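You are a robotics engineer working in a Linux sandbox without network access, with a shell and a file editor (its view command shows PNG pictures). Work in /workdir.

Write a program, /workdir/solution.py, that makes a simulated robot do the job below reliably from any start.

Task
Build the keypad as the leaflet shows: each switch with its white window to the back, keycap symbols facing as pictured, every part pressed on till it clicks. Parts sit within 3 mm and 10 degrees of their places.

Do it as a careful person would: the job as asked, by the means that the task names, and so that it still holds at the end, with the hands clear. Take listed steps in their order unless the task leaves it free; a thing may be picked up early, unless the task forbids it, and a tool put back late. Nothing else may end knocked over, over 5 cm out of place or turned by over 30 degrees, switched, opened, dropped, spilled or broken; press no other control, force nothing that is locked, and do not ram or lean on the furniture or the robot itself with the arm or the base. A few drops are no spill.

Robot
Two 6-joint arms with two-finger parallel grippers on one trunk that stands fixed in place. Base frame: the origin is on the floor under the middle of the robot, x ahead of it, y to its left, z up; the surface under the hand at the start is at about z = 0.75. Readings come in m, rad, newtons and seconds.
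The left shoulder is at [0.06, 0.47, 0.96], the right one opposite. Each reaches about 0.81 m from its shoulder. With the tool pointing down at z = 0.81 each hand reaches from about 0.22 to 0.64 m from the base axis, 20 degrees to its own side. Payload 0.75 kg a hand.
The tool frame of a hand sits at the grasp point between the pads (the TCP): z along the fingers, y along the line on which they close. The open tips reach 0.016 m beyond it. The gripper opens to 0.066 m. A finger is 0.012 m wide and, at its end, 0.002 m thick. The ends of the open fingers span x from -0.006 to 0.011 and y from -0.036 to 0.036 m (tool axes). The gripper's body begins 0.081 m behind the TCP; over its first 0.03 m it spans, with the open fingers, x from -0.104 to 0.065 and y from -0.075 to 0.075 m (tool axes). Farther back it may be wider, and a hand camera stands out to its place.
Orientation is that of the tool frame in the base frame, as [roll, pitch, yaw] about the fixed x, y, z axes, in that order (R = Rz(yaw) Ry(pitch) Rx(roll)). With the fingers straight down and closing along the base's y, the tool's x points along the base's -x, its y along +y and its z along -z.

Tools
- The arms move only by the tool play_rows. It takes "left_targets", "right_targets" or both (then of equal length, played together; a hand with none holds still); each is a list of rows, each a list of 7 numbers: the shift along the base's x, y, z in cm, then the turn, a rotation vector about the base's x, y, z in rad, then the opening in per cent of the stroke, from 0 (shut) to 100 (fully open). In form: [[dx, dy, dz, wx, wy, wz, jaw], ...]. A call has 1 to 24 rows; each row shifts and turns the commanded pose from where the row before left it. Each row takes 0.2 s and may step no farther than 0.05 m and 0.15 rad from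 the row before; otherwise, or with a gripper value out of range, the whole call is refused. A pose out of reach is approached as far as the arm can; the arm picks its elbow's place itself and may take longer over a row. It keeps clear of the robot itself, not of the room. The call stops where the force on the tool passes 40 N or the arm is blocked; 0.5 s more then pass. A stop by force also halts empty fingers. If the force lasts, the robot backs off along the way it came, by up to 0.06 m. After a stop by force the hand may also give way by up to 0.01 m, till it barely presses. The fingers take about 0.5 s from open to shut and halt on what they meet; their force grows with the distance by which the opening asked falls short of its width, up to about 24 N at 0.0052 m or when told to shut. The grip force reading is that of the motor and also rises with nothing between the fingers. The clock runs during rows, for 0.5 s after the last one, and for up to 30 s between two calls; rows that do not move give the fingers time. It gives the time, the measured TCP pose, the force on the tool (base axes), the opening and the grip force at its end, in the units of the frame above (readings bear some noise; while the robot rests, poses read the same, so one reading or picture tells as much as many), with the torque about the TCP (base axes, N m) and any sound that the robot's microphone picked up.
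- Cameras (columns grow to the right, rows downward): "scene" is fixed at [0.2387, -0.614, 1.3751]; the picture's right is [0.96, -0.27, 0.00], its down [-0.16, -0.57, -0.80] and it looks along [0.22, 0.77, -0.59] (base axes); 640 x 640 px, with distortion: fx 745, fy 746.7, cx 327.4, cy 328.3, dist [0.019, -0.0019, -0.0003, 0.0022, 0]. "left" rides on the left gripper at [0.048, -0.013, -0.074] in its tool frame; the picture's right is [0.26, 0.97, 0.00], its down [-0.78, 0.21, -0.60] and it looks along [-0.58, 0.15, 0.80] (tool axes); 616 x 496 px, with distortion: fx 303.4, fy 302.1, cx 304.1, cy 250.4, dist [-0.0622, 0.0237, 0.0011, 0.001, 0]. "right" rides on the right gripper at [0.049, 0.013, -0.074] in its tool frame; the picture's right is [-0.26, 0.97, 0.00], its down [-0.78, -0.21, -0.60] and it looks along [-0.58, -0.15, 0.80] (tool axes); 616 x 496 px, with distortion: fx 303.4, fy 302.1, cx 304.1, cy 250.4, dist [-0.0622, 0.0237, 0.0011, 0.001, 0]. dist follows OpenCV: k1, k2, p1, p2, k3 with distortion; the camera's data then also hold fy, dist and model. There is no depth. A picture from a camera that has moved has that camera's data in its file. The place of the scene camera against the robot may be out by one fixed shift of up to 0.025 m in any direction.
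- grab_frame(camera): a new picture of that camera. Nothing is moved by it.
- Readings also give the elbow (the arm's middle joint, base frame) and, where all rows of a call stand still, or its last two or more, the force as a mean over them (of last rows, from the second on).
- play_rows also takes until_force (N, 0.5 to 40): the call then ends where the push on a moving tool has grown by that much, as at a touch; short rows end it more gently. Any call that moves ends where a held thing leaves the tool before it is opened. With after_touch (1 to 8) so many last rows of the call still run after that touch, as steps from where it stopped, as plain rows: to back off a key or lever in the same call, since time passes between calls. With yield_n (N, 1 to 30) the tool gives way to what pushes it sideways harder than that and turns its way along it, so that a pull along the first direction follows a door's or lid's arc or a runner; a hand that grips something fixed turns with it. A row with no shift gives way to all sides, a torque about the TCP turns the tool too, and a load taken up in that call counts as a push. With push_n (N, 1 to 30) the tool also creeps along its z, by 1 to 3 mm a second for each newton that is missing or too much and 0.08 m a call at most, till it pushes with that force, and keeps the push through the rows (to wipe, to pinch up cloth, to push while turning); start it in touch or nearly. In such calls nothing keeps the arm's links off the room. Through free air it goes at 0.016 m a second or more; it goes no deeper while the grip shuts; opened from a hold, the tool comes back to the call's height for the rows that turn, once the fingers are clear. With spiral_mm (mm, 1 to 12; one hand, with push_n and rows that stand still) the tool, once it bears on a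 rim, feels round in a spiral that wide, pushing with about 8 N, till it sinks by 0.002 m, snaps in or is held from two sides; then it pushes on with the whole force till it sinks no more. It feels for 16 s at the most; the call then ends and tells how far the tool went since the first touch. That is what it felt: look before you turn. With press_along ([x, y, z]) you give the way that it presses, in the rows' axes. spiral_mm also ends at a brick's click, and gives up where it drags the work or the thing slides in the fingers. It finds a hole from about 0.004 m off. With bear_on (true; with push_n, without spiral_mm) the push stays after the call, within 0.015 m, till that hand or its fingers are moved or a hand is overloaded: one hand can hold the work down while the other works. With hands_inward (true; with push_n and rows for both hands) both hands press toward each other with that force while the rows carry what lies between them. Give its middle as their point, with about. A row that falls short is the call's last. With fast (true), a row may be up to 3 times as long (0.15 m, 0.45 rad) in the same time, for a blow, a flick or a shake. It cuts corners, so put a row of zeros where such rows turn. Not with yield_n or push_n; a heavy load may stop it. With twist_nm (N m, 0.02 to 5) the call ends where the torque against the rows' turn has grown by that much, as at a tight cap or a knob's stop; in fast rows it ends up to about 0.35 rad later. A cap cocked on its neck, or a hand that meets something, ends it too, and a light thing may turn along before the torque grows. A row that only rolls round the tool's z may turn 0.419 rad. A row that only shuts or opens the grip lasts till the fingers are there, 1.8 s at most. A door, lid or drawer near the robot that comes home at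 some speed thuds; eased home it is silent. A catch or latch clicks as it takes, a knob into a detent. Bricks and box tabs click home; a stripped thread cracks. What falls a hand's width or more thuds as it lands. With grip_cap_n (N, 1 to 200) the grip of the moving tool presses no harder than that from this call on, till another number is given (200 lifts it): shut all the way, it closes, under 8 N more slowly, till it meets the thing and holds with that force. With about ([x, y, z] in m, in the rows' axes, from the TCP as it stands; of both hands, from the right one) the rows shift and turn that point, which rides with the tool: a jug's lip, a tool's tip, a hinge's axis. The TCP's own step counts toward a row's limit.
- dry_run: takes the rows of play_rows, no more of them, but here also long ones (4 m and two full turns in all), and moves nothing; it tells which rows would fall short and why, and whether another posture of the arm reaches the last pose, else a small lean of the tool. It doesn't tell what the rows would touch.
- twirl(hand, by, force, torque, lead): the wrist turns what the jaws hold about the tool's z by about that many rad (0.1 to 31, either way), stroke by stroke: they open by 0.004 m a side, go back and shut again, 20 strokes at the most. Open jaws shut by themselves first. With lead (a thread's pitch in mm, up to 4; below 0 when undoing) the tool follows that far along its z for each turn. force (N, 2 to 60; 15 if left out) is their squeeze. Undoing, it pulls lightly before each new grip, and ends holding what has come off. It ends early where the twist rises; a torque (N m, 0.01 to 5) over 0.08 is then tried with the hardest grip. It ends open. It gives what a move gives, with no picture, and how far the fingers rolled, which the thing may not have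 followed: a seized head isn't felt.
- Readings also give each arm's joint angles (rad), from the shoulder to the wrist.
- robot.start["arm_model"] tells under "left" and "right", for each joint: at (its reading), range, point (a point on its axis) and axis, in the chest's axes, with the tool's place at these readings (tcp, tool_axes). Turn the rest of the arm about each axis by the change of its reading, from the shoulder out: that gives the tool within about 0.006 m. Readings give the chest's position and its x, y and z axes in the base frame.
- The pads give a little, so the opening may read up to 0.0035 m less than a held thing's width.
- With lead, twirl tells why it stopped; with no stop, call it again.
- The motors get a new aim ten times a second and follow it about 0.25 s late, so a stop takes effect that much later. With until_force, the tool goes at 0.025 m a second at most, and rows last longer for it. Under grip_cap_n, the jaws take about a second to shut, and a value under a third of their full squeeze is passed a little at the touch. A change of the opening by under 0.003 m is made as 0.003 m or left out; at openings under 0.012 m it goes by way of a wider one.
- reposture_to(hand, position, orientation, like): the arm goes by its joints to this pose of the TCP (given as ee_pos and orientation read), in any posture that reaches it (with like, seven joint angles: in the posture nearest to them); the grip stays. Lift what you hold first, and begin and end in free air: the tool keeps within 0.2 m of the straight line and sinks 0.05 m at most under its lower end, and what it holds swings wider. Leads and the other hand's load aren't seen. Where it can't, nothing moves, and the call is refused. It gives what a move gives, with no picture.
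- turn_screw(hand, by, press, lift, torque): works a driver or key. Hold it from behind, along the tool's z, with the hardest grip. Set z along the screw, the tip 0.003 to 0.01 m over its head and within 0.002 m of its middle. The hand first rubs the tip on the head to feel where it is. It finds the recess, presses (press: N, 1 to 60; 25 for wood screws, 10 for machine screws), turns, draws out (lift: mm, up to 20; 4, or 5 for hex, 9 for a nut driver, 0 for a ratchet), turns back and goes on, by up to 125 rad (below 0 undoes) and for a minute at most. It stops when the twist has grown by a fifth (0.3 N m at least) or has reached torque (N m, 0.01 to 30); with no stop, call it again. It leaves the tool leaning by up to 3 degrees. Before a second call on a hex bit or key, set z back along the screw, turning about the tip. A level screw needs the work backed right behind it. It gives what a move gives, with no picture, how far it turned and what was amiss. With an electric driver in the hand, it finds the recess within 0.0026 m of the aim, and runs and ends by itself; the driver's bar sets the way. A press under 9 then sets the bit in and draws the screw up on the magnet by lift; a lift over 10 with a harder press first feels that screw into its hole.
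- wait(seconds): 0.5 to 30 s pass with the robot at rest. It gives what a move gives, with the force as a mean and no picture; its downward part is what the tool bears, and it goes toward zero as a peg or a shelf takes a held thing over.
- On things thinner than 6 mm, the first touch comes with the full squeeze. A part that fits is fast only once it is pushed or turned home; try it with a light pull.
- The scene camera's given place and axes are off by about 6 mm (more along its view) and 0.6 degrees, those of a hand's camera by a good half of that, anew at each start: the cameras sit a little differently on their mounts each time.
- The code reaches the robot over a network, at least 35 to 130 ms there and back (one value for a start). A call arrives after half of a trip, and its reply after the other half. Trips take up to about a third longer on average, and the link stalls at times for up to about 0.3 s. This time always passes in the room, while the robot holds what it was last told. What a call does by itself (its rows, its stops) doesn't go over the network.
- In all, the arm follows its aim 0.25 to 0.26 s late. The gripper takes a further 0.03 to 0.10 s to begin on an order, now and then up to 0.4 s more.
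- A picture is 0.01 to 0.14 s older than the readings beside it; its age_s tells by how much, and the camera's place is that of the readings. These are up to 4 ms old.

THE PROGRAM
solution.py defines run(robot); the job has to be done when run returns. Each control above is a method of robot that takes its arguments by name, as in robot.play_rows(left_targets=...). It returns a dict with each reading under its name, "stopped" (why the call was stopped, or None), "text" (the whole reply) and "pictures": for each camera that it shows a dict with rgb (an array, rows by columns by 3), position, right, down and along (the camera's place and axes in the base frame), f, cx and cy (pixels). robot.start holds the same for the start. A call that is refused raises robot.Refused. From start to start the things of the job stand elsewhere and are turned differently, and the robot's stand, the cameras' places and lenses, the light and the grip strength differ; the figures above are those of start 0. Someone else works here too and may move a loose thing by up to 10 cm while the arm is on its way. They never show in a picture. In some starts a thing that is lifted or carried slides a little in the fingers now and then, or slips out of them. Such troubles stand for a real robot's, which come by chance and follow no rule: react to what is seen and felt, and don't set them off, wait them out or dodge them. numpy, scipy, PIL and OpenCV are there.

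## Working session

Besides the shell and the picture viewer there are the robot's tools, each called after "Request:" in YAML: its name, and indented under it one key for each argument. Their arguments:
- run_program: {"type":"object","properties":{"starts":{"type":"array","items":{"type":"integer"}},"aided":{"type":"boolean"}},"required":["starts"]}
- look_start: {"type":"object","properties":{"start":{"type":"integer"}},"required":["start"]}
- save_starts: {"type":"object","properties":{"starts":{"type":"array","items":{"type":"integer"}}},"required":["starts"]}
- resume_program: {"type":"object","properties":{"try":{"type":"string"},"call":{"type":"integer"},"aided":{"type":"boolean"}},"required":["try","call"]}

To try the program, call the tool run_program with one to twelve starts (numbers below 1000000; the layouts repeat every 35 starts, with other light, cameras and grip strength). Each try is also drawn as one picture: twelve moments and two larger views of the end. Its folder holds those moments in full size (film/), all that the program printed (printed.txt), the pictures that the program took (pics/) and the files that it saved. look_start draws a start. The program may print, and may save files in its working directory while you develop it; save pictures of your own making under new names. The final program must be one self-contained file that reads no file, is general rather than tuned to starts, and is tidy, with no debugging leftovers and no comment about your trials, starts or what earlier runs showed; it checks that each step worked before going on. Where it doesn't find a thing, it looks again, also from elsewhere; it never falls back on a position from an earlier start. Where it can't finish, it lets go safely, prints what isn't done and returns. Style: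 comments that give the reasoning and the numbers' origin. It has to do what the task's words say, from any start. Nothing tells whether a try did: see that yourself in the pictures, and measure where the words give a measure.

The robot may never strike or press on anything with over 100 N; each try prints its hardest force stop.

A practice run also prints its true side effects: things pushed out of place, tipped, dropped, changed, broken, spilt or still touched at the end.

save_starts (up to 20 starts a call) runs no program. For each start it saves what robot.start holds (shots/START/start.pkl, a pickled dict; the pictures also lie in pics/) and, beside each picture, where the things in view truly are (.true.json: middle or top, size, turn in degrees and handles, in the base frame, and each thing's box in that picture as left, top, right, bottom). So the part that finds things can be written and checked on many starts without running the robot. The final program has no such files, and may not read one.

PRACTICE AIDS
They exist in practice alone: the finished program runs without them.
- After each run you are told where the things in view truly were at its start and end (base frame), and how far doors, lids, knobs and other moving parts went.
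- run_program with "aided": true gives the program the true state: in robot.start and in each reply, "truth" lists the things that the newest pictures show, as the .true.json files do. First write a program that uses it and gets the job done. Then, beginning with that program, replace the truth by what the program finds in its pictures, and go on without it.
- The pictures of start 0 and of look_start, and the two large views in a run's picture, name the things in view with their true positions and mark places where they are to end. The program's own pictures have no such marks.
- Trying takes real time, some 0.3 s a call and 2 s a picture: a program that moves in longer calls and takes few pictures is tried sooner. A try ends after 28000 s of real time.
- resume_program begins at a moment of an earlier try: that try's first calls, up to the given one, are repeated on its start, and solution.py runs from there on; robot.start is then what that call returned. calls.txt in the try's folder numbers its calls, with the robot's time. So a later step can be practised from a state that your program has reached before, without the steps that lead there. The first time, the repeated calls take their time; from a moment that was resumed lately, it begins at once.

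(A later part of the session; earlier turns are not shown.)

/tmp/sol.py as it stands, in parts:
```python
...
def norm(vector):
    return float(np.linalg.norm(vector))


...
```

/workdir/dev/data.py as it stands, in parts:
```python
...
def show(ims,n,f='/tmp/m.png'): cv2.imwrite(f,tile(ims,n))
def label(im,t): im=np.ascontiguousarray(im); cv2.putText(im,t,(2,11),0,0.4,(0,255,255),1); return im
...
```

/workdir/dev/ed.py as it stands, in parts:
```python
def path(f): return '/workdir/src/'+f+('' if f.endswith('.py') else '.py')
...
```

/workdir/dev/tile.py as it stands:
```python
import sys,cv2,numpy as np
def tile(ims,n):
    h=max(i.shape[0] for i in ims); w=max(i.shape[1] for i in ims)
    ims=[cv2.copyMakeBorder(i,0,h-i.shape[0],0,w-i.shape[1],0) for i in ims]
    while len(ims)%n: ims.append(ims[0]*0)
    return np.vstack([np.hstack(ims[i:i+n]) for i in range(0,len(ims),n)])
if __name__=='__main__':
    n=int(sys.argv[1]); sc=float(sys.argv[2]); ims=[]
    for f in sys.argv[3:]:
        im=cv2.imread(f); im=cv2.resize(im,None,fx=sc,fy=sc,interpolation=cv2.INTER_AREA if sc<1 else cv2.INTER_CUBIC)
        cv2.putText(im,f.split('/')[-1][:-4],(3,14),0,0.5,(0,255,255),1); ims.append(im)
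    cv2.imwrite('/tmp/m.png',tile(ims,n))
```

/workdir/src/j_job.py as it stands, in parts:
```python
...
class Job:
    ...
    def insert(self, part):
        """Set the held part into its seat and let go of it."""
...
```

Request:
run_program:
  starts: [188,189,190,191,192,193,194,195,196,197]

```text
start 188: the program ran to its end; ended at 965 s after 668 calls; force stops 0; side effects: none; picture: runs/055_start188/film.png
truly, at the start (base frame, m): keypad case middle [0.341, 0.094, 0.767], turned 175.0 degrees; blue key switch middle [0.483, -0.021, 0.759], turned -136.0 degrees; orange key switch middle [0.556, 0.152, 0.759], turned 138.0 degrees; purple key switch middle [0.446, 0.002, 0.759], turned 153.0 degrees; yellow keycap middle [0.361, -0.18, 0.755], turned 163.0 degrees; green keycap middle [0.354, -0.08, 0.755], turned 3.0 degrees; red keycap middle [0.548, -0.07, 0.755], turned 14.0 degrees; volume knob middle [0.28, -0.071, 0.758], turned 41.0 degrees; keycap rack middle [0.449, -0.12, 0.755], turned -90.0 degrees; switch rack middle [0.449, 0.2, 0.755], turned -90.0 degrees; preamp valve middle [0.527, -0.303, 0.789], turned -90.0 degrees; fuse cap middle [0.457, -0.355, 0.78], turned -90.0 degrees; preamp valve middle [0.527, -0.355, 0.789], turned -90.0 degrees; power valve middle [0.599, -0.303, 0.8], turned -90.0 degrees; pilot lamp lens middle [0.457, -0.407, 0.778], turned -90.0 degrees; valve rack middle [0.527, -0.355, 0.76], turned -90.0 degrees
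truly, at the end (base frame, m): keypad case middle [0.332, 0.107, 0.767], turned -179.0 degrees; purple key switch middle [0.332, 0.107, 0.773], turned -179.0 degrees; yellow keycap middle [0.37, 0.108, 0.784], turned -179.0 degrees; green keycap middle [0.351, 0.107, 0.784], turned -179.0 degrees; red keycap middle [0.332, 0.107, 0.784], turned -178.0 degrees; volume knob middle [0.296, 0.106, 0.782], turned -41.0 degrees; pilot lamp lens middle [0.457, -0.407, 0.778], turned -90.0 degrees; fuse cap middle [0.457, -0.355, 0.78], turned -90.0 degrees; preamp valve middle [0.527, -0.407, 0.789], turned -90.0 degrees; amplifier chassis middle [0.517, -0.64, 0.815], turned -90.0 degrees; pedalboard middle [0.52, 0.67, 0.797], turned -90.0 degrees; preamp valve middle [0.527, -0.355, 0.789], turned -90.0 degrees; fuse middle [0.457, -0.303, 0.77], turned -90.0 degrees; valve rack middle [0.527, -0.355, 0.76], turned -90.0 degrees; preamp valve middle [0.527, -0.303, 0.789], turned -90.0 degrees; power valve middle [0.599, -0.407, 0.8], turned -90.0 degrees
Setback: the orange switch has turned in the fingers
Setback: the orange switch has turned in the fingers
Setback: stopped in row 13 (left hand): the held thing left the tool; the commanded pose is now the measured one
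Setback: a finger lands on something beside the yellow cap
Setback: the yellow cap lies otherwise than it seemed
Setback: the yellow cap has turned in the fingers
Setback: the yellow cap has turned in the fingers
The keypad is built.

start 189: the program ran to its end; ended at 506 s after 356 calls; force stops 0; side effects: none; picture: runs/055_start189/film.png
truly, at the start (base frame, m): keypad case middle [0.386, 0.155, 0.767], turned 127.0 degrees; blue key switch middle [0.3, 0.222, 0.759], turned -85.0 degrees; orange key switch middle [0.504, 0.05, 0.759], turned 14.0 degrees; purple key switch middle [0.477, 0.192, 0.759], turned -73.0 degrees; yellow keycap middle [0.369, 0.061, 0.755], turned -60.0 degrees; green keycap middle [0.476, 0.13, 0.755], turned -56.0 degrees; red keycap middle [0.49, 0.004, 0.764], turned -56.0 degrees; volume knob middle [0.321, -0.006, 0.758], turned 3.0 degrees; switch rack middle [0.449, 0.3, 0.755], turned -90.0 degrees; leaflet middle [0.68, 0.174, 0.883], turned -89.0 degrees; keycap rack middle [0.487, -0.043, 0.755], turned -94.0 degrees; fuse middle [0.457, -0.203, 0.77], turned -90.0 degrees; fuse cap middle [0.457, -0.255, 0.78], turned -90.0 degrees; preamp valve middle [0.527, -0.203, 0.789], turned -90.0 degrees; red patch lead middle [0.385, 0.597, 0.754]; preamp valve middle [0.527, -0.255, 0.789], turned -90.0 degrees
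truly, at the end (base frame, m): keypad case middle [0.276, 0.097, 0.767], turned 92.0 degrees; purple key switch middle [0.276, 0.097, 0.773], turned 92.0 degrees; yellow keycap middle [0.277, 0.059, 0.784], turned 92.0 degrees; green keycap middle [0.276, 0.078, 0.784], turned 93.0 degrees; red keycap middle [0.276, 0.097, 0.784], turned 92.0 degrees; volume knob middle [0.274, 0.132, 0.782], turned -29.0 degrees; yellow power lead middle [0.283, 0.597, 0.752]; red patch lead middle [0.385, 0.597, 0.754]; amplifier chassis middle [0.517, -0.54, 0.815], turned -90.0 degrees; jack plug middle [0.415, 0.689, 0.757], turned 0.0 degrees; pilot lamp lens middle [0.457, -0.307, 0.778], turned -90.0 degrees; switch rack middle [0.449, 0.3, 0.755], turned -90.0 degrees; preamp valve middle [0.527, -0.307, 0.789], turned -90.0 degrees; fuse cap middle [0.457, -0.255, 0.78], turned -90.0 degrees; preamp valve middle [0.527, -0.255, 0.789], turned -90.0 degrees; pedalboard middle [0.52, 0.77, 0.797], turned -90.0 degrees
The keypad is built.

start 190: the program ran to its end; ended at 541 s after 391 calls; force stops 1, the hardest at 40 N; side effects: none; picture: runs/055_start190/film.png
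truly, at the start (base frame, m): keypad case middle [0.544, 0.14, 0.767], turned 156.0 degrees; blue key switch middle [0.423, 0.143, 0.759], turned -171.0 degrees; orange key switch middle [0.377, 0.198, 0.759], turned 4.0 degrees; purple key switch middle [0.516, 0.394, 0.759], turned -151.0 degrees; yellow keycap middle [0.384, 0.025, 0.755], turned -153.0 degrees; green keycap middle [0.317, -0.011, 0.755], turned -36.0 degrees; red keycap middle [0.293, -0.081, 0.755], turned -74.0 degrees; volume knob middle [0.581, 0.268, 0.767], turned -88.0 degrees; switch rack middle [0.531, 0.28, 0.755], turned -93.0 degrees; keycap rack middle [0.499, -0.07, 0.755], turned -90.0 degrees; fuse middle [0.507, -0.253, 0.77], turned -90.0 degrees
truly, at the end (base frame, m): keypad case middle [0.332, 0.095, 0.767], turned 63.0 degrees; blue key switch middle [0.315, 0.061, 0.773], turned 63.0 degrees; orange key switch middle [0.324, 0.078, 0.773], turned 63.0 degrees; purple key switch middle [0.332, 0.095, 0.773], turned 63.0 degrees; yellow keycap middle [0.315, 0.061, 0.784], turned 63.0 degrees; green keycap middle [0.324, 0.078, 0.784], turned 64.0 degrees; red keycap middle [0.332, 0.095, 0.784], turned 63.0 degrees; volume knob middle [0.348, 0.127, 0.782], turned -149.0 degrees; yellow power lead middle [0.333, 0.547, 0.752]; red patch lead middle [0.435, 0.547, 0.754]; jack plug middle [0.405, 0.639, 0.757], turned 0.0 degrees; power plug middle [0.303, 0.662, 0.755], turned 0.0 degrees; power plug middle [0.363, 0.662, 0.755], turned 0.0 degrees; jack plug middle [0.465, 0.639, 0.757], turned 0.0 degrees; amplifier chassis middle [0.567, -0.59, 0.815], turned -90.0 degrees; fuse cap middle [0.507, -0.305, 0.78], turned -90.0 degrees
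Setback: stopped in row 1 (left hand): the force on the tool passed its limit at 40 N (the readings are from after the stop); the commanded pose is now the measured one
The keypad is built.

start 191: the program ran to its end; ended at 454 s after 325 calls; force stops 0; side effects: none; picture: runs/055_start191/film.png
truly, at the start (base frame, m): keypad case middle [0.459, 0.14, 0.767], turned -90.0 degrees; blue key switch middle [0.524, 0.063, 0.759], turned 76.0 degrees; orange key switch middle [0.295, 0.028, 0.759], turned 25.0 degrees; purple key switch middle [0.542, 0.363, 0.759], turned -170.0 degrees; yellow keycap middle [0.353, 0.064, 0.755], turned -125.0 degrees; green keycap middle [0.293, 0.204, 0.755], turned -118.0 degrees; red keycap middle [0.381, 0.206, 0.755], turned 52.0 degrees; volume knob middle [0.327, 0.134, 0.758], turned 12.0 degrees; keycap rack middle [0.449, -0.02, 0.755], turned -90.0 degrees; switch rack middle [0.449, 0.3, 0.755], turned -90.0 degrees; fuse middle [0.457, -0.203, 0.77], turned -90.0 degrees; fuse cap middle [0.457, -0.255, 0.78], turned -90.0 degrees; preamp valve middle [0.527, -0.203, 0.789], turned -90.0 degrees; preamp valve middle [0.527, -0.255, 0.789], turned -90.0 degrees; pilot lamp lens middle [0.457, -0.307, 0.778], turned -90.0 degrees; power valve middle [0.599, -0.203, 0.8], turned -90.0 degrees
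truly, at the end (base frame, m): keypad case middle [0.457, 0.141, 0.767], turned -91.0 degrees; green keycap middle [0.457, 0.16, 0.784], turned -91.0 degrees; red keycap middle [0.457, 0.141, 0.784], turned -91.0 degrees; volume knob middle [0.456, 0.105, 0.782], turned -17.0 degrees; amplifier chassis middle [0.517, -0.54, 0.815], turned -90.0 degrees; pilot lamp lens middle [0.457, -0.307, 0.778], turned -90.0 degrees; switch rack middle [0.449, 0.3, 0.755], turned -90.0 degrees; fuse cap middle [0.457, -0.255, 0.78], turned -90.0 degrees; preamp valve middle [0.527, -0.307, 0.789], turned -90.0 degrees; preamp valve middle [0.527, -0.255, 0.789], turned -90.0 degrees; pedalboard middle [0.52, 0.77, 0.797], turned -90.0 degrees; power valve middle [0.599, -0.307, 0.8], turned -90.0 degrees; fuse middle [0.457, -0.203, 0.77], turned -90.0 degrees; valve rack middle [0.527, -0.255, 0.76], turned -90.0 degrees; preamp valve middle [0.527, -0.203, 0.789], turned -90.0 degrees; rectifier valve middle [0.599, -0.255, 0.804], turned -90.0 degrees
Setback: the green cap is no longer there
The keypad is built.

start 192: the program ran to its end; ended at 626 s after 397 calls; force stops 0; side effects: none; picture: runs/055_start192/film.png
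truly, at the start (base frame, m): keypad case middle [0.368, -0.029, 0.767], turned -43.0 degrees; blue key switch middle [0.277, 0.085, 0.759], turned 98.0 degrees; orange key switch middle [0.351, 0.197, 0.759], turned -114.0 degrees; purple key switch middle [0.496, 0.265, 0.759], turned 9.0 degrees; yellow keycap middle [0.548, -0.183, 0.755], turned -92.0 degrees; green keycap middle [0.561, -0.038, 0.755], turned 4.0 degrees; red keycap middle [0.562, -0.11, 0.755], turned 175.0 degrees; volume knob middle [0.416, -0.195, 0.767], turned 128.0 degrees; switch rack middle [0.449, 0.15, 0.755], turned -90.0 degrees; keycap rack middle [0.397, -0.179, 0.755], turned -101.0 degrees; yellow power lead middle [0.283, 0.447, 0.752]; red patch lead middle [0.385, 0.447, 0.754]; fuse middle [0.457, -0.353, 0.77], turned -90.0 degrees; leaflet middle [0.714, 0.031, 0.883], turned -82.0 degrees
truly, at the end (base frame, m): keypad case middle [0.394, 0.29, 0.767], turned -135.0 degrees; blue key switch middle [0.42, 0.317, 0.773], turned -135.0 degrees; orange key switch middle [0.407, 0.303, 0.773], turned -136.0 degrees; purple key switch middle [0.393, 0.29, 0.773], turned -134.0 degrees; yellow keycap middle [0.42, 0.317, 0.784], turned -135.0 degrees; green keycap middle [0.407, 0.303, 0.784], turned -134.0 degrees; red keycap middle [0.393, 0.29, 0.784], turned -134.0 degrees; volume knob middle [0.368, 0.264, 0.782], turned -139.0 degrees; jack plug middle [0.355, 0.539, 0.757], turned 0.0 degrees; yellow power lead middle [0.283, 0.447, 0.752]; power plug middle [0.313, 0.562, 0.755], turned 0.0 degrees; red patch lead middle [0.385, 0.447, 0.754]; jack plug middle [0.415, 0.539, 0.757], turned 0.0 degrees; pilot lamp lens middle [0.457, -0.457, 0.778], turned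 -90.0 degrees; fuse cap middle [0.457, -0.405, 0.78], turned -90.0 degrees; preamp valve middle [0.527, -0.457, 0.789], turned -90.0 degrees
The keypad is built.

start 193: the program ran to its end; ended at 567 s after 373 calls; force stops 0; side effects: none; picture: runs/055_start193/film.png
truly, at the start (base frame, m): keypad case middle [0.464, 0.01, 0.767], turned 15.0 degrees; blue key switch middle [0.562, 0.053, 0.759], turned 12.0 degrees; orange key switch middle [0.303, 0.097, 0.759], turned -133.0 degrees; purple key switch middle [0.347, 0.178, 0.759], turned 79.0 degrees; yellow keycap middle [0.371, -0.154, 0.755], turned -58.0 degrees; green keycap middle [0.621, -0.17, 0.755], turned 31.0 degrees; red keycap middle [0.391, 0.086, 0.755], turned 26.0 degrees; volume knob middle [0.395, 0.131, 0.762], turned -162.0 degrees; switch rack middle [0.473, 0.142, 0.755], turned -90.0 degrees; leaflet middle [0.723, 0.122, 0.883], turned -86.0 degrees; red patch lead middle [0.435, 0.447, 0.754]; yellow power lead middle [0.333, 0.447, 0.752]; keycap rack middle [0.499, -0.17, 0.755], turned -90.0 degrees; jack plug middle [0.465, 0.539, 0.757], turned 0.0 degrees
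truly, at the end (base frame, m): keypad case middle [0.45, 0.285, 0.767], turned -177.0 degrees; purple key switch middle [0.45, 0.285, 0.773], turned -177.0 degrees; yellow keycap middle [0.488, 0.286, 0.784], turned -177.0 degrees; green keycap middle [0.469, 0.285, 0.784], turned -177.0 degrees; red keycap middle [0.45, 0.285, 0.784], turned -177.0 degrees; volume knob middle [0.414, 0.283, 0.782], turned -163.0 degrees; yellow power lead middle [0.333, 0.447, 0.752]; red patch lead middle [0.435, 0.447, 0.754]; jack plug middle [0.465, 0.539, 0.757], turned 0.0 degrees; pilot lamp lens middle [0.507, -0.457, 0.778], turned -90.0 degrees; fuse cap middle [0.507, -0.405, 0.78], turned -90.0 degrees; fuse middle [0.507, -0.353, 0.77], turned -90.0 degrees; preamp valve middle [0.577, -0.457, 0.789], turned -90.0 degrees; pedalboard middle [0.57, 0.62, 0.797], turned -90.0 degrees; preamp valve middle [0.577, -0.405, 0.789], turned -90.0 degrees; preamp valve middle [0.577, -0.353, 0.789], turned -90.0 degrees
Setback: the yellow cap is no longer there
The keypad is built.

start 194: the program ran to its end; ended at 605 s after 495 calls; force stops 0; side effects: none; picture: runs/055_start194/film.png
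truly, at the start (base frame, m): keypad case middle [0.433, 0.052, 0.767], turned 14.0 degrees; blue key switch middle [0.33, 0.067, 0.759], turned 49.0 degrees; orange key switch middle [0.527, 0.143, 0.759], turned -29.0 degrees; purple key switch middle [0.382, 0.166, 0.759], turned -29.0 degrees; yellow keycap middle [0.294, 0.024, 0.755], turned -90.0 degrees; green keycap middle [0.296, -0.125, 0.755], turned -11.0 degrees; red keycap middle [0.532, -0.099, 0.755], turned -114.0 degrees; volume knob middle [0.518, -0.043, 0.758], turned 52.0 degrees; switch rack middle [0.399, 0.25, 0.755], turned -90.0 degrees; keycap rack middle [0.399, -0.07, 0.755], turned -90.0 degrees; preamp valve middle [0.477, -0.253, 0.789], turned -90.0 degrees; fuse cap middle [0.407, -0.305, 0.78], turned -90.0 degrees; preamp valve middle [0.477, -0.305, 0.789], turned -90.0 degrees; power valve middle [0.549, -0.253, 0.8], turned -90.0 degrees; pilot lamp lens middle [0.407, -0.357, 0.778], turned -90.0 degrees; valve rack middle [0.477, -0.305, 0.76], turned -90.0 degrees
truly, at the end (base frame, m): keypad case middle [0.266, 0.141, 0.767], turned -161.0 degrees; purple key switch middle [0.266, 0.141, 0.773], turned -161.0 degrees; yellow keycap middle [0.302, 0.153, 0.784], turned -161.0 degrees; green keycap middle [0.284, 0.147, 0.784], turned -161.0 degrees; red keycap middle [0.266, 0.141, 0.784], turned -161.0 degrees; volume knob middle [0.232, 0.13, 0.782], turned 148.0 degrees; red patch lead middle [0.335, 0.547, 0.754]; yellow power lead middle [0.233, 0.547, 0.752]; pilot lamp lens middle [0.407, -0.357, 0.778], turned -90.0 degrees; amplifier chassis middle [0.467, -0.59, 0.815], turned -90.0 degrees; jack plug middle [0.365, 0.639, 0.757], turned 0.0 degrees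; preamp valve middle [0.477, -0.357, 0.789], turned -90.0 degrees; fuse cap middle [0.407, -0.305, 0.78], turned -90.0 degrees; preamp valve middle [0.477, -0.305, 0.789], turned -90.0 degrees; power valve middle [0.549, -0.357, 0.8], turned -90.0 degrees; pedalboard middle [0.47, 0.72, 0.797], turned -90.0 degrees
Setback: the blue switch is no longer there
The keypad is built.

start 195: the program ran to its end; ended at 626 s after 425 calls; force stops 0; side effects: none; picture: runs/055_start195/film.png
truly, at the start (base frame, m): keypad case middle [0.499, -0.175, 0.767], turned -8.0 degrees; blue key switch middle [0.495, 0.041, 0.759], turned 76.0 degrees; orange key switch middle [0.367, 0.331, 0.759], turned 138.0 degrees; purple key switch middle [0.406, 0.059, 0.759], turned 172.0 degrees; yellow keycap middle [0.487, -0.059, 0.764], turned 130.0 degrees; green keycap middle [0.363, 0.065, 0.755], turned 39.0 degrees; red keycap middle [0.435, 0.112, 0.755], turned 151.0 degrees; volume knob middle [0.201, 0.064, 0.758], turned 49.0 degrees; fuse middle [0.407, -0.253, 0.77], turned -90.0 degrees; keycap rack middle [0.421, -0.058, 0.755], turned -87.0 degrees; preamp valve middle [0.477, -0.253, 0.789], turned -90.0 degrees; fuse cap middle [0.407, -0.305, 0.78], turned -90.0 degrees; preamp valve middle [0.477, -0.305, 0.789], turned -90.0 degrees; switch rack middle [0.399, 0.25, 0.755], turned -90.0 degrees; power valve middle [0.549, -0.253, 0.8], turned -90.0 degrees; pilot lamp lens middle [0.407, -0.357, 0.778], turned -90.0 degrees
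truly, at the end (base frame, m): keypad case middle [0.293, 0.107, 0.767], turned 77.0 degrees; blue key switch middle [0.284, 0.07, 0.773], turned 77.0 degrees; orange key switch middle [0.289, 0.089, 0.773], turned 77.0 degrees; purple key switch middle [0.293, 0.107, 0.773], turned 77.0 degrees; yellow keycap middle [0.284, 0.07, 0.784], turned 77.0 degrees; green keycap middle [0.289, 0.089, 0.784], turned 77.0 degrees; red keycap middle [0.293, 0.107, 0.784], turned 77.0 degrees; volume knob middle [0.301, 0.142, 0.782], turned 70.0 degrees; amplifier chassis middle [0.467, -0.59, 0.815], turned -90.0 degrees; pilot lamp lens middle [0.407, -0.357, 0.778], turned -90.0 degrees; preamp valve middle [0.477, -0.357, 0.789], turned -90.0 degrees; fuse cap middle [0.407, -0.305, 0.78], turned -90.0 degrees; pedalboard middle [0.47, 0.72, 0.797], turned -90.0 degrees; preamp valve middle [0.477, -0.305, 0.789], turned -90.0 degrees; power valve middle [0.549, -0.357, 0.8], turned -90.0 degrees; switch rack middle [0.399, 0.25, 0.755], turned -90.0 degrees
The keypad is built.

start 196: the program ran to its end; ended at 808 s after 661 calls; force stops 0; side effects: none; picture: runs/055_start196/film.png
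truly, at the start (base frame, m): keypad case middle [0.405, 0.078, 0.767], turned 128.0 degrees; blue key switch middle [0.411, 0.195, 0.758], turned 167.0 degrees; orange key switch middle [0.505, 0.088, 0.759], turned 53.0 degrees; purple key switch middle [0.469, 0.18, 0.759], turned 30.0 degrees; yellow keycap middle [0.441, -0.074, 0.764], turned 114.0 degrees; green keycap middle [0.596, 0.097, 0.755], turned -177.0 degrees; red keycap middle [0.539, -0.059, 0.764], turned -170.0 degrees; volume knob middle [0.31, -0.008, 0.758], turned -13.0 degrees; keycap rack middle [0.499, -0.059, 0.755], turned -90.0 degrees; fuse middle [0.507, -0.253, 0.77], turned -90.0 degrees; fuse cap middle [0.507, -0.305, 0.78], turned -90.0 degrees; preamp valve middle [0.577, -0.253, 0.789], turned -90.0 degrees; switch rack middle [0.443, 0.276, 0.755], turned -91.0 degrees; pilot lamp lens middle [0.507, -0.357, 0.778], turned -90.0 degrees; preamp valve middle [0.577, -0.305, 0.789], turned -90.0 degrees; valve rack middle [0.577, -0.305, 0.76], turned -90.0 degrees
truly, at the end (base frame, m): keypad case middle [0.502, 0.359, 0.767], turned 175.0 degrees; purple key switch middle [0.502, 0.359, 0.773], turned 176.0 degrees; yellow keycap middle [0.539, 0.356, 0.784], turned 175.0 degrees; green keycap middle [0.521, 0.358, 0.784], turned 175.0 degrees; red keycap middle [0.502, 0.359, 0.784], turned 175.0 degrees; volume knob middle [0.466, 0.362, 0.782], turned 45.0 degrees; yellow power lead middle [0.333, 0.547, 0.752]; red patch lead middle [0.435, 0.547, 0.754]; power plug middle [0.303, 0.662, 0.755], turned 0.0 degrees; jack plug middle [0.405, 0.639, 0.757], turned 0.0 degrees; power plug middle [0.363, 0.662, 0.755], turned 0.0 degrees; jack plug middle [0.465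, 0.639, 0.757], turned 0.0 degrees; pilot lamp lens middle [0.507, -0.357, 0.778], turned -90.0 degrees; amplifier chassis middle [0.567, -0.59, 0.815], turned -90.0 degrees; fuse cap middle [0.507, -0.305, 0.78], turned -90.0 degrees; switch rack middle [0.443, 0.276, 0.755], turned -91.0 degrees
Setback: the blue switch is not seen to be home
Setback: the yellow cap is no longer there
The keypad is built.

start 197: the program ran to its end; ended at 738 s after 583 calls; force stops 0; side effects: none; picture: runs/055_start197/film.png
truly, at the start (base frame, m): keypad case middle [0.402, 0.034, 0.767], turned 120.0 degrees; blue key switch middle [0.299, -0.04, 0.759], turned 148.0 degrees; orange key switch middle [0.435, 0.309, 0.759], turned 83.0 degrees; purple key switch middle [0.497, 0.03, 0.759], turned -77.0 degrees; yellow keycap middle [0.376, -0.162, 0.761], turned -145.0 degrees; green keycap middle [0.562, 0.081, 0.755], turned 66.0 degrees; red keycap middle [0.559, -0.142, 0.755], turned 8.0 degrees; volume knob middle [0.466, 0.193, 0.767], turned -146.0 degrees; switch rack middle [0.436, 0.179, 0.755], turned -94.0 degrees; keycap rack middle [0.45, -0.126, 0.755], turned -91.0 degrees; fuse middle [0.457, -0.303, 0.77], turned -90.0 degrees; preamp valve middle [0.527, -0.303, 0.789], turned -90.0 degrees; fuse cap middle [0.457, -0.355, 0.78], turned -90.0 degrees; power valve middle [0.599, -0.303, 0.8], turned -90.0 degrees; pilot lamp lens middle [0.457, -0.407, 0.778], turned -90.0 degrees; valve rack middle [0.527, -0.355, 0.76], turned -90.0 degrees
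truly, at the end (base frame, m): keypad case middle [0.274, 0.123, 0.767], turned -169.0 degrees; purple key switch middle [0.274, 0.123, 0.773], turned -169.0 degrees; yellow keycap middle [0.311, 0.13, 0.784], turned -168.0 degrees; green keycap middle [0.292, 0.126, 0.784], turned -169.0 degrees; red keycap middle [0.274, 0.123, 0.784], turned -168.0 degrees; volume knob middle [0.238, 0.116, 0.782], turned -101.0 degrees; red patch lead middle [0.385, 0.497, 0.754]; pilot lamp lens middle [0.457, -0.407, 0.778], turned -90.0 degrees; fuse cap middle [0.457, -0.355, 0.78], turned -90.0 degrees; preamp valve middle [0.527, -0.407, 0.789], turned -90.0 degrees; pedalboard middle [0.52, 0.67, 0.797], turned -90.0 degrees; amplifier chassis middle [0.517, -0.64, 0.815], turned -90.0 degrees; preamp valve middle [0.527, -0.355, 0.789], turned -90.0 degrees; fuse middle [0.457, -0.303, 0.77], turned -90.0 degrees; valve rack middle [0.527, -0.355, 0.76], turned -90.0 degrees; preamp valve middle [0.527, -0.303, 0.789], turned -90.0 degrees
Setback: the purple switch is no longer there
Setback: a finger lands on something beside the purple switch
Setback: the purple switch has turned in the fingers
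Setback: the yellow cap has turned in the fingers
The keypad is built.
```

```bash
cd /workdir && cat > dev/proof.py <<'E'
"""proof.py RUN: for each try, the three switches before the caps go on, and the end."""
import sys,os; sys.path.insert(0,'/workdir/dev')
from data import *
def blob(hsv,lo,hi):
    m=((hsv[...,0]>=lo)&(hsv[...,0]<=hi)&(hsv[...,1]>70)&(hsv[...,2]>35)).astype('uint8')
    m=cv2.morphologyEx(m,cv2.MORPH_OPEN,np.ones((3,3)))
    n,_,st,c=cv2.connectedComponentsWithStats(m)
    return [(st[k,4],c[k]) for k in range(1,n) if st[k,4]>150]
def crop(im,c,h=125):
    o=cv2.getRectSubPix(im,(2*h,2*h),tuple(map(float,c))); o=(255*np.clip(o/np.percentile(o,99),0,1)**.75).astype('uint8'); return cv2.resize(o,(270,270),interpolation=cv2.INTER_CUBIC)
A=[];B=[]
for d in sorted(glob.glob(f'/workdir/runs/{sys.argv[1]}_start*')):
    fs=sorted(glob.glob(d+'/pics/*.png'),key=lambda f:int(os.path.basename(f).split('_')[0])); best=(0,None,None); pairs=[]
    for f in fs[3:]:
        im=cv2.imread(f); hsv=cv2.cvtColor(cv2.GaussianBlur(im,(0,0),1),cv2.COLOR_BGR2HSV)
        for a,ca in blob(hsv,103,122):
            for b,cb in blob(hsv,126,155):
                s=min(a,b)**.5; g=np.linalg.norm(ca-cb)
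                if 2*s<g<4.2*s and max(a,b)<2*min(a,b): pairs.append((s,im,(ca+cb)/2))
    big=[p for p in pairs if p[0]>.75*max(q[0] for q in pairs)]
    s,im,c=big[-1]; A.append(label(crop(im,c),d[-3:]))
    im=cv2.imread(fs[-1]); hsv=cv2.cvtColor(im,cv2.COLOR_BGR2HSV); g=blob(hsv,50,85)
    c=(max(g,key=lambda x:x[0])[1]+[306,170])/2 if g else [306,170]
    B.append(label(crop(im,c,150),d[-3:]))
o=[]
for k in range(0,len(A),5): o+=A[k:k+5]+[A[0]*0]*(5-len(A[k:k+5]))+B[k:k+5]+[A[0]*0]*(5-len(A[k:k+5]))
show(o,5,'/tmp/m.png')
E
python dev/proof.py 055
```

```text
Traceback (most recent call last):
  File "/workdir/dev/proof.py", line 21, in <module>
    s,im,c=big[-1]; A.append(label(crop(im,c),d[-3:]))
           ~~~^^^^
IndexError: list index out of range
```

```bash
cd /workdir && sed -i 's/blob(hsv,126,155)/blob(hsv,124,168)/; s/hsv\[...,1\]>70/hsv[...,1]>45/; s/s,im,c=big\[-1\]; A/s,im,c=big[-1] if big else (0,im*0+1,(9,9)); A/' dev/proof.py && python dev/proof.py 055
```

```text
(no output)
```

View /tmp/m.png

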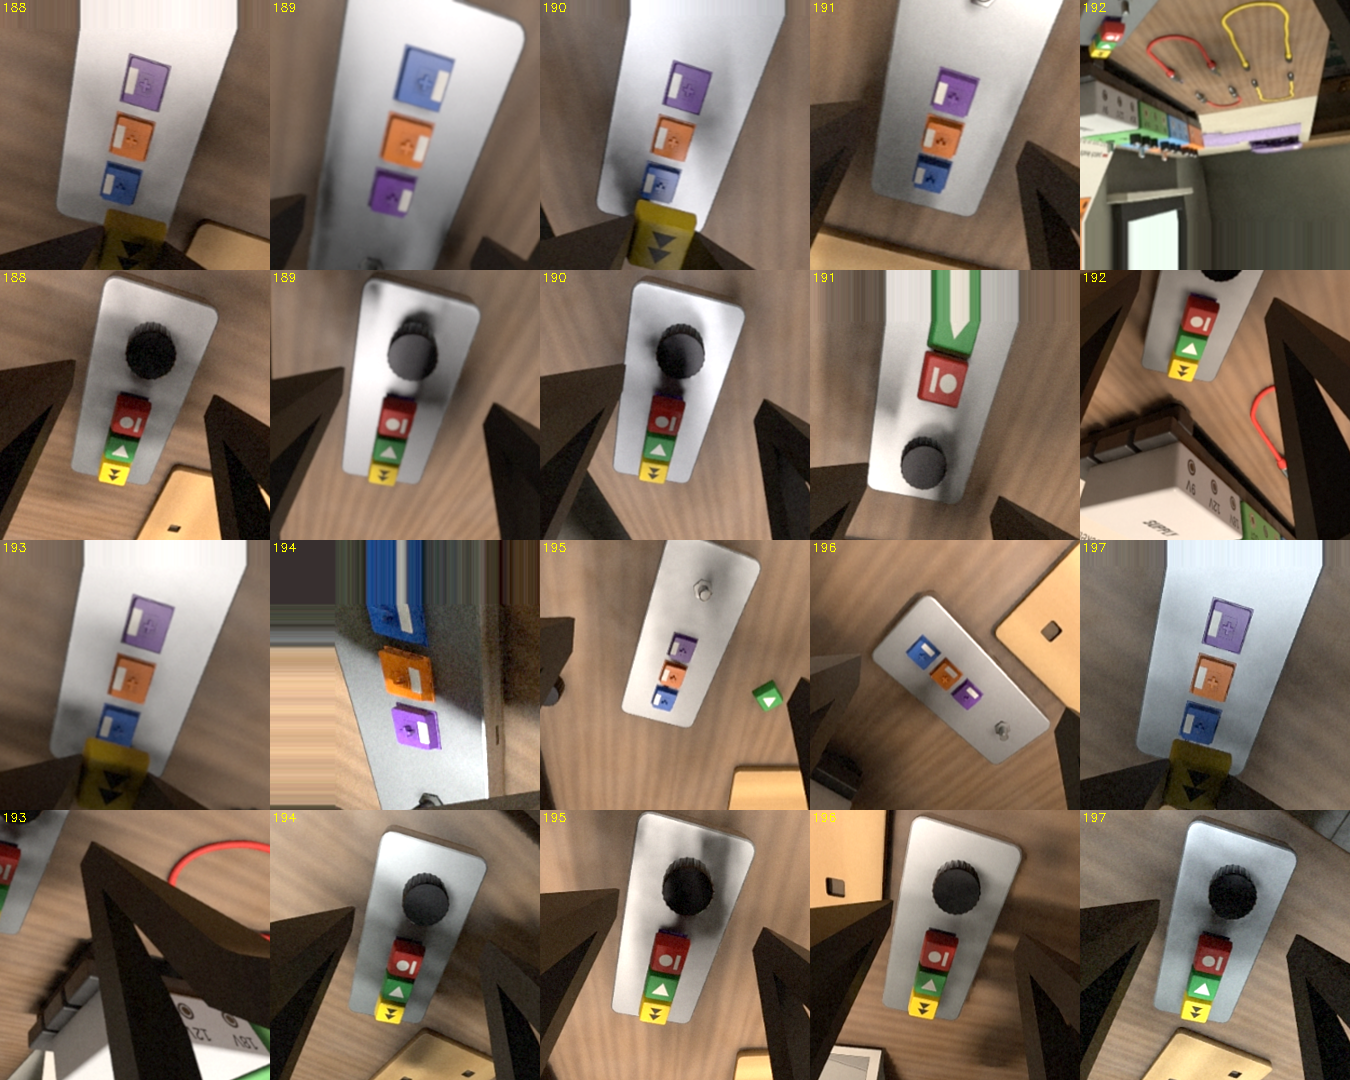

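```bash
cd /workdir && python - <<'E'
import glob,os,cv2,numpy as np
fs=sorted(glob.glob('runs/055_start191/pics/*.png'),key=lambda f:int(os.path.basename(f).split('_')[0]))[-12:]
sc=[]
for f in fs:
    im=cv2.imread(f); h=cv2.cvtColor(im,cv2.COLOR_BGR2HSV); m=(h[...,0]>22)&(h[...,0]<35)&(h[...,1]>170)&(h[...,2]>90); sc.append((m[20:].sum(),f))
f=max(sc)[1]; print(f); cv2.imwrite('/tmp/s.png',cv2.imread(f)[:330,100:520])
E
```

```text
runs/055_start191/pics/325_left.png
```

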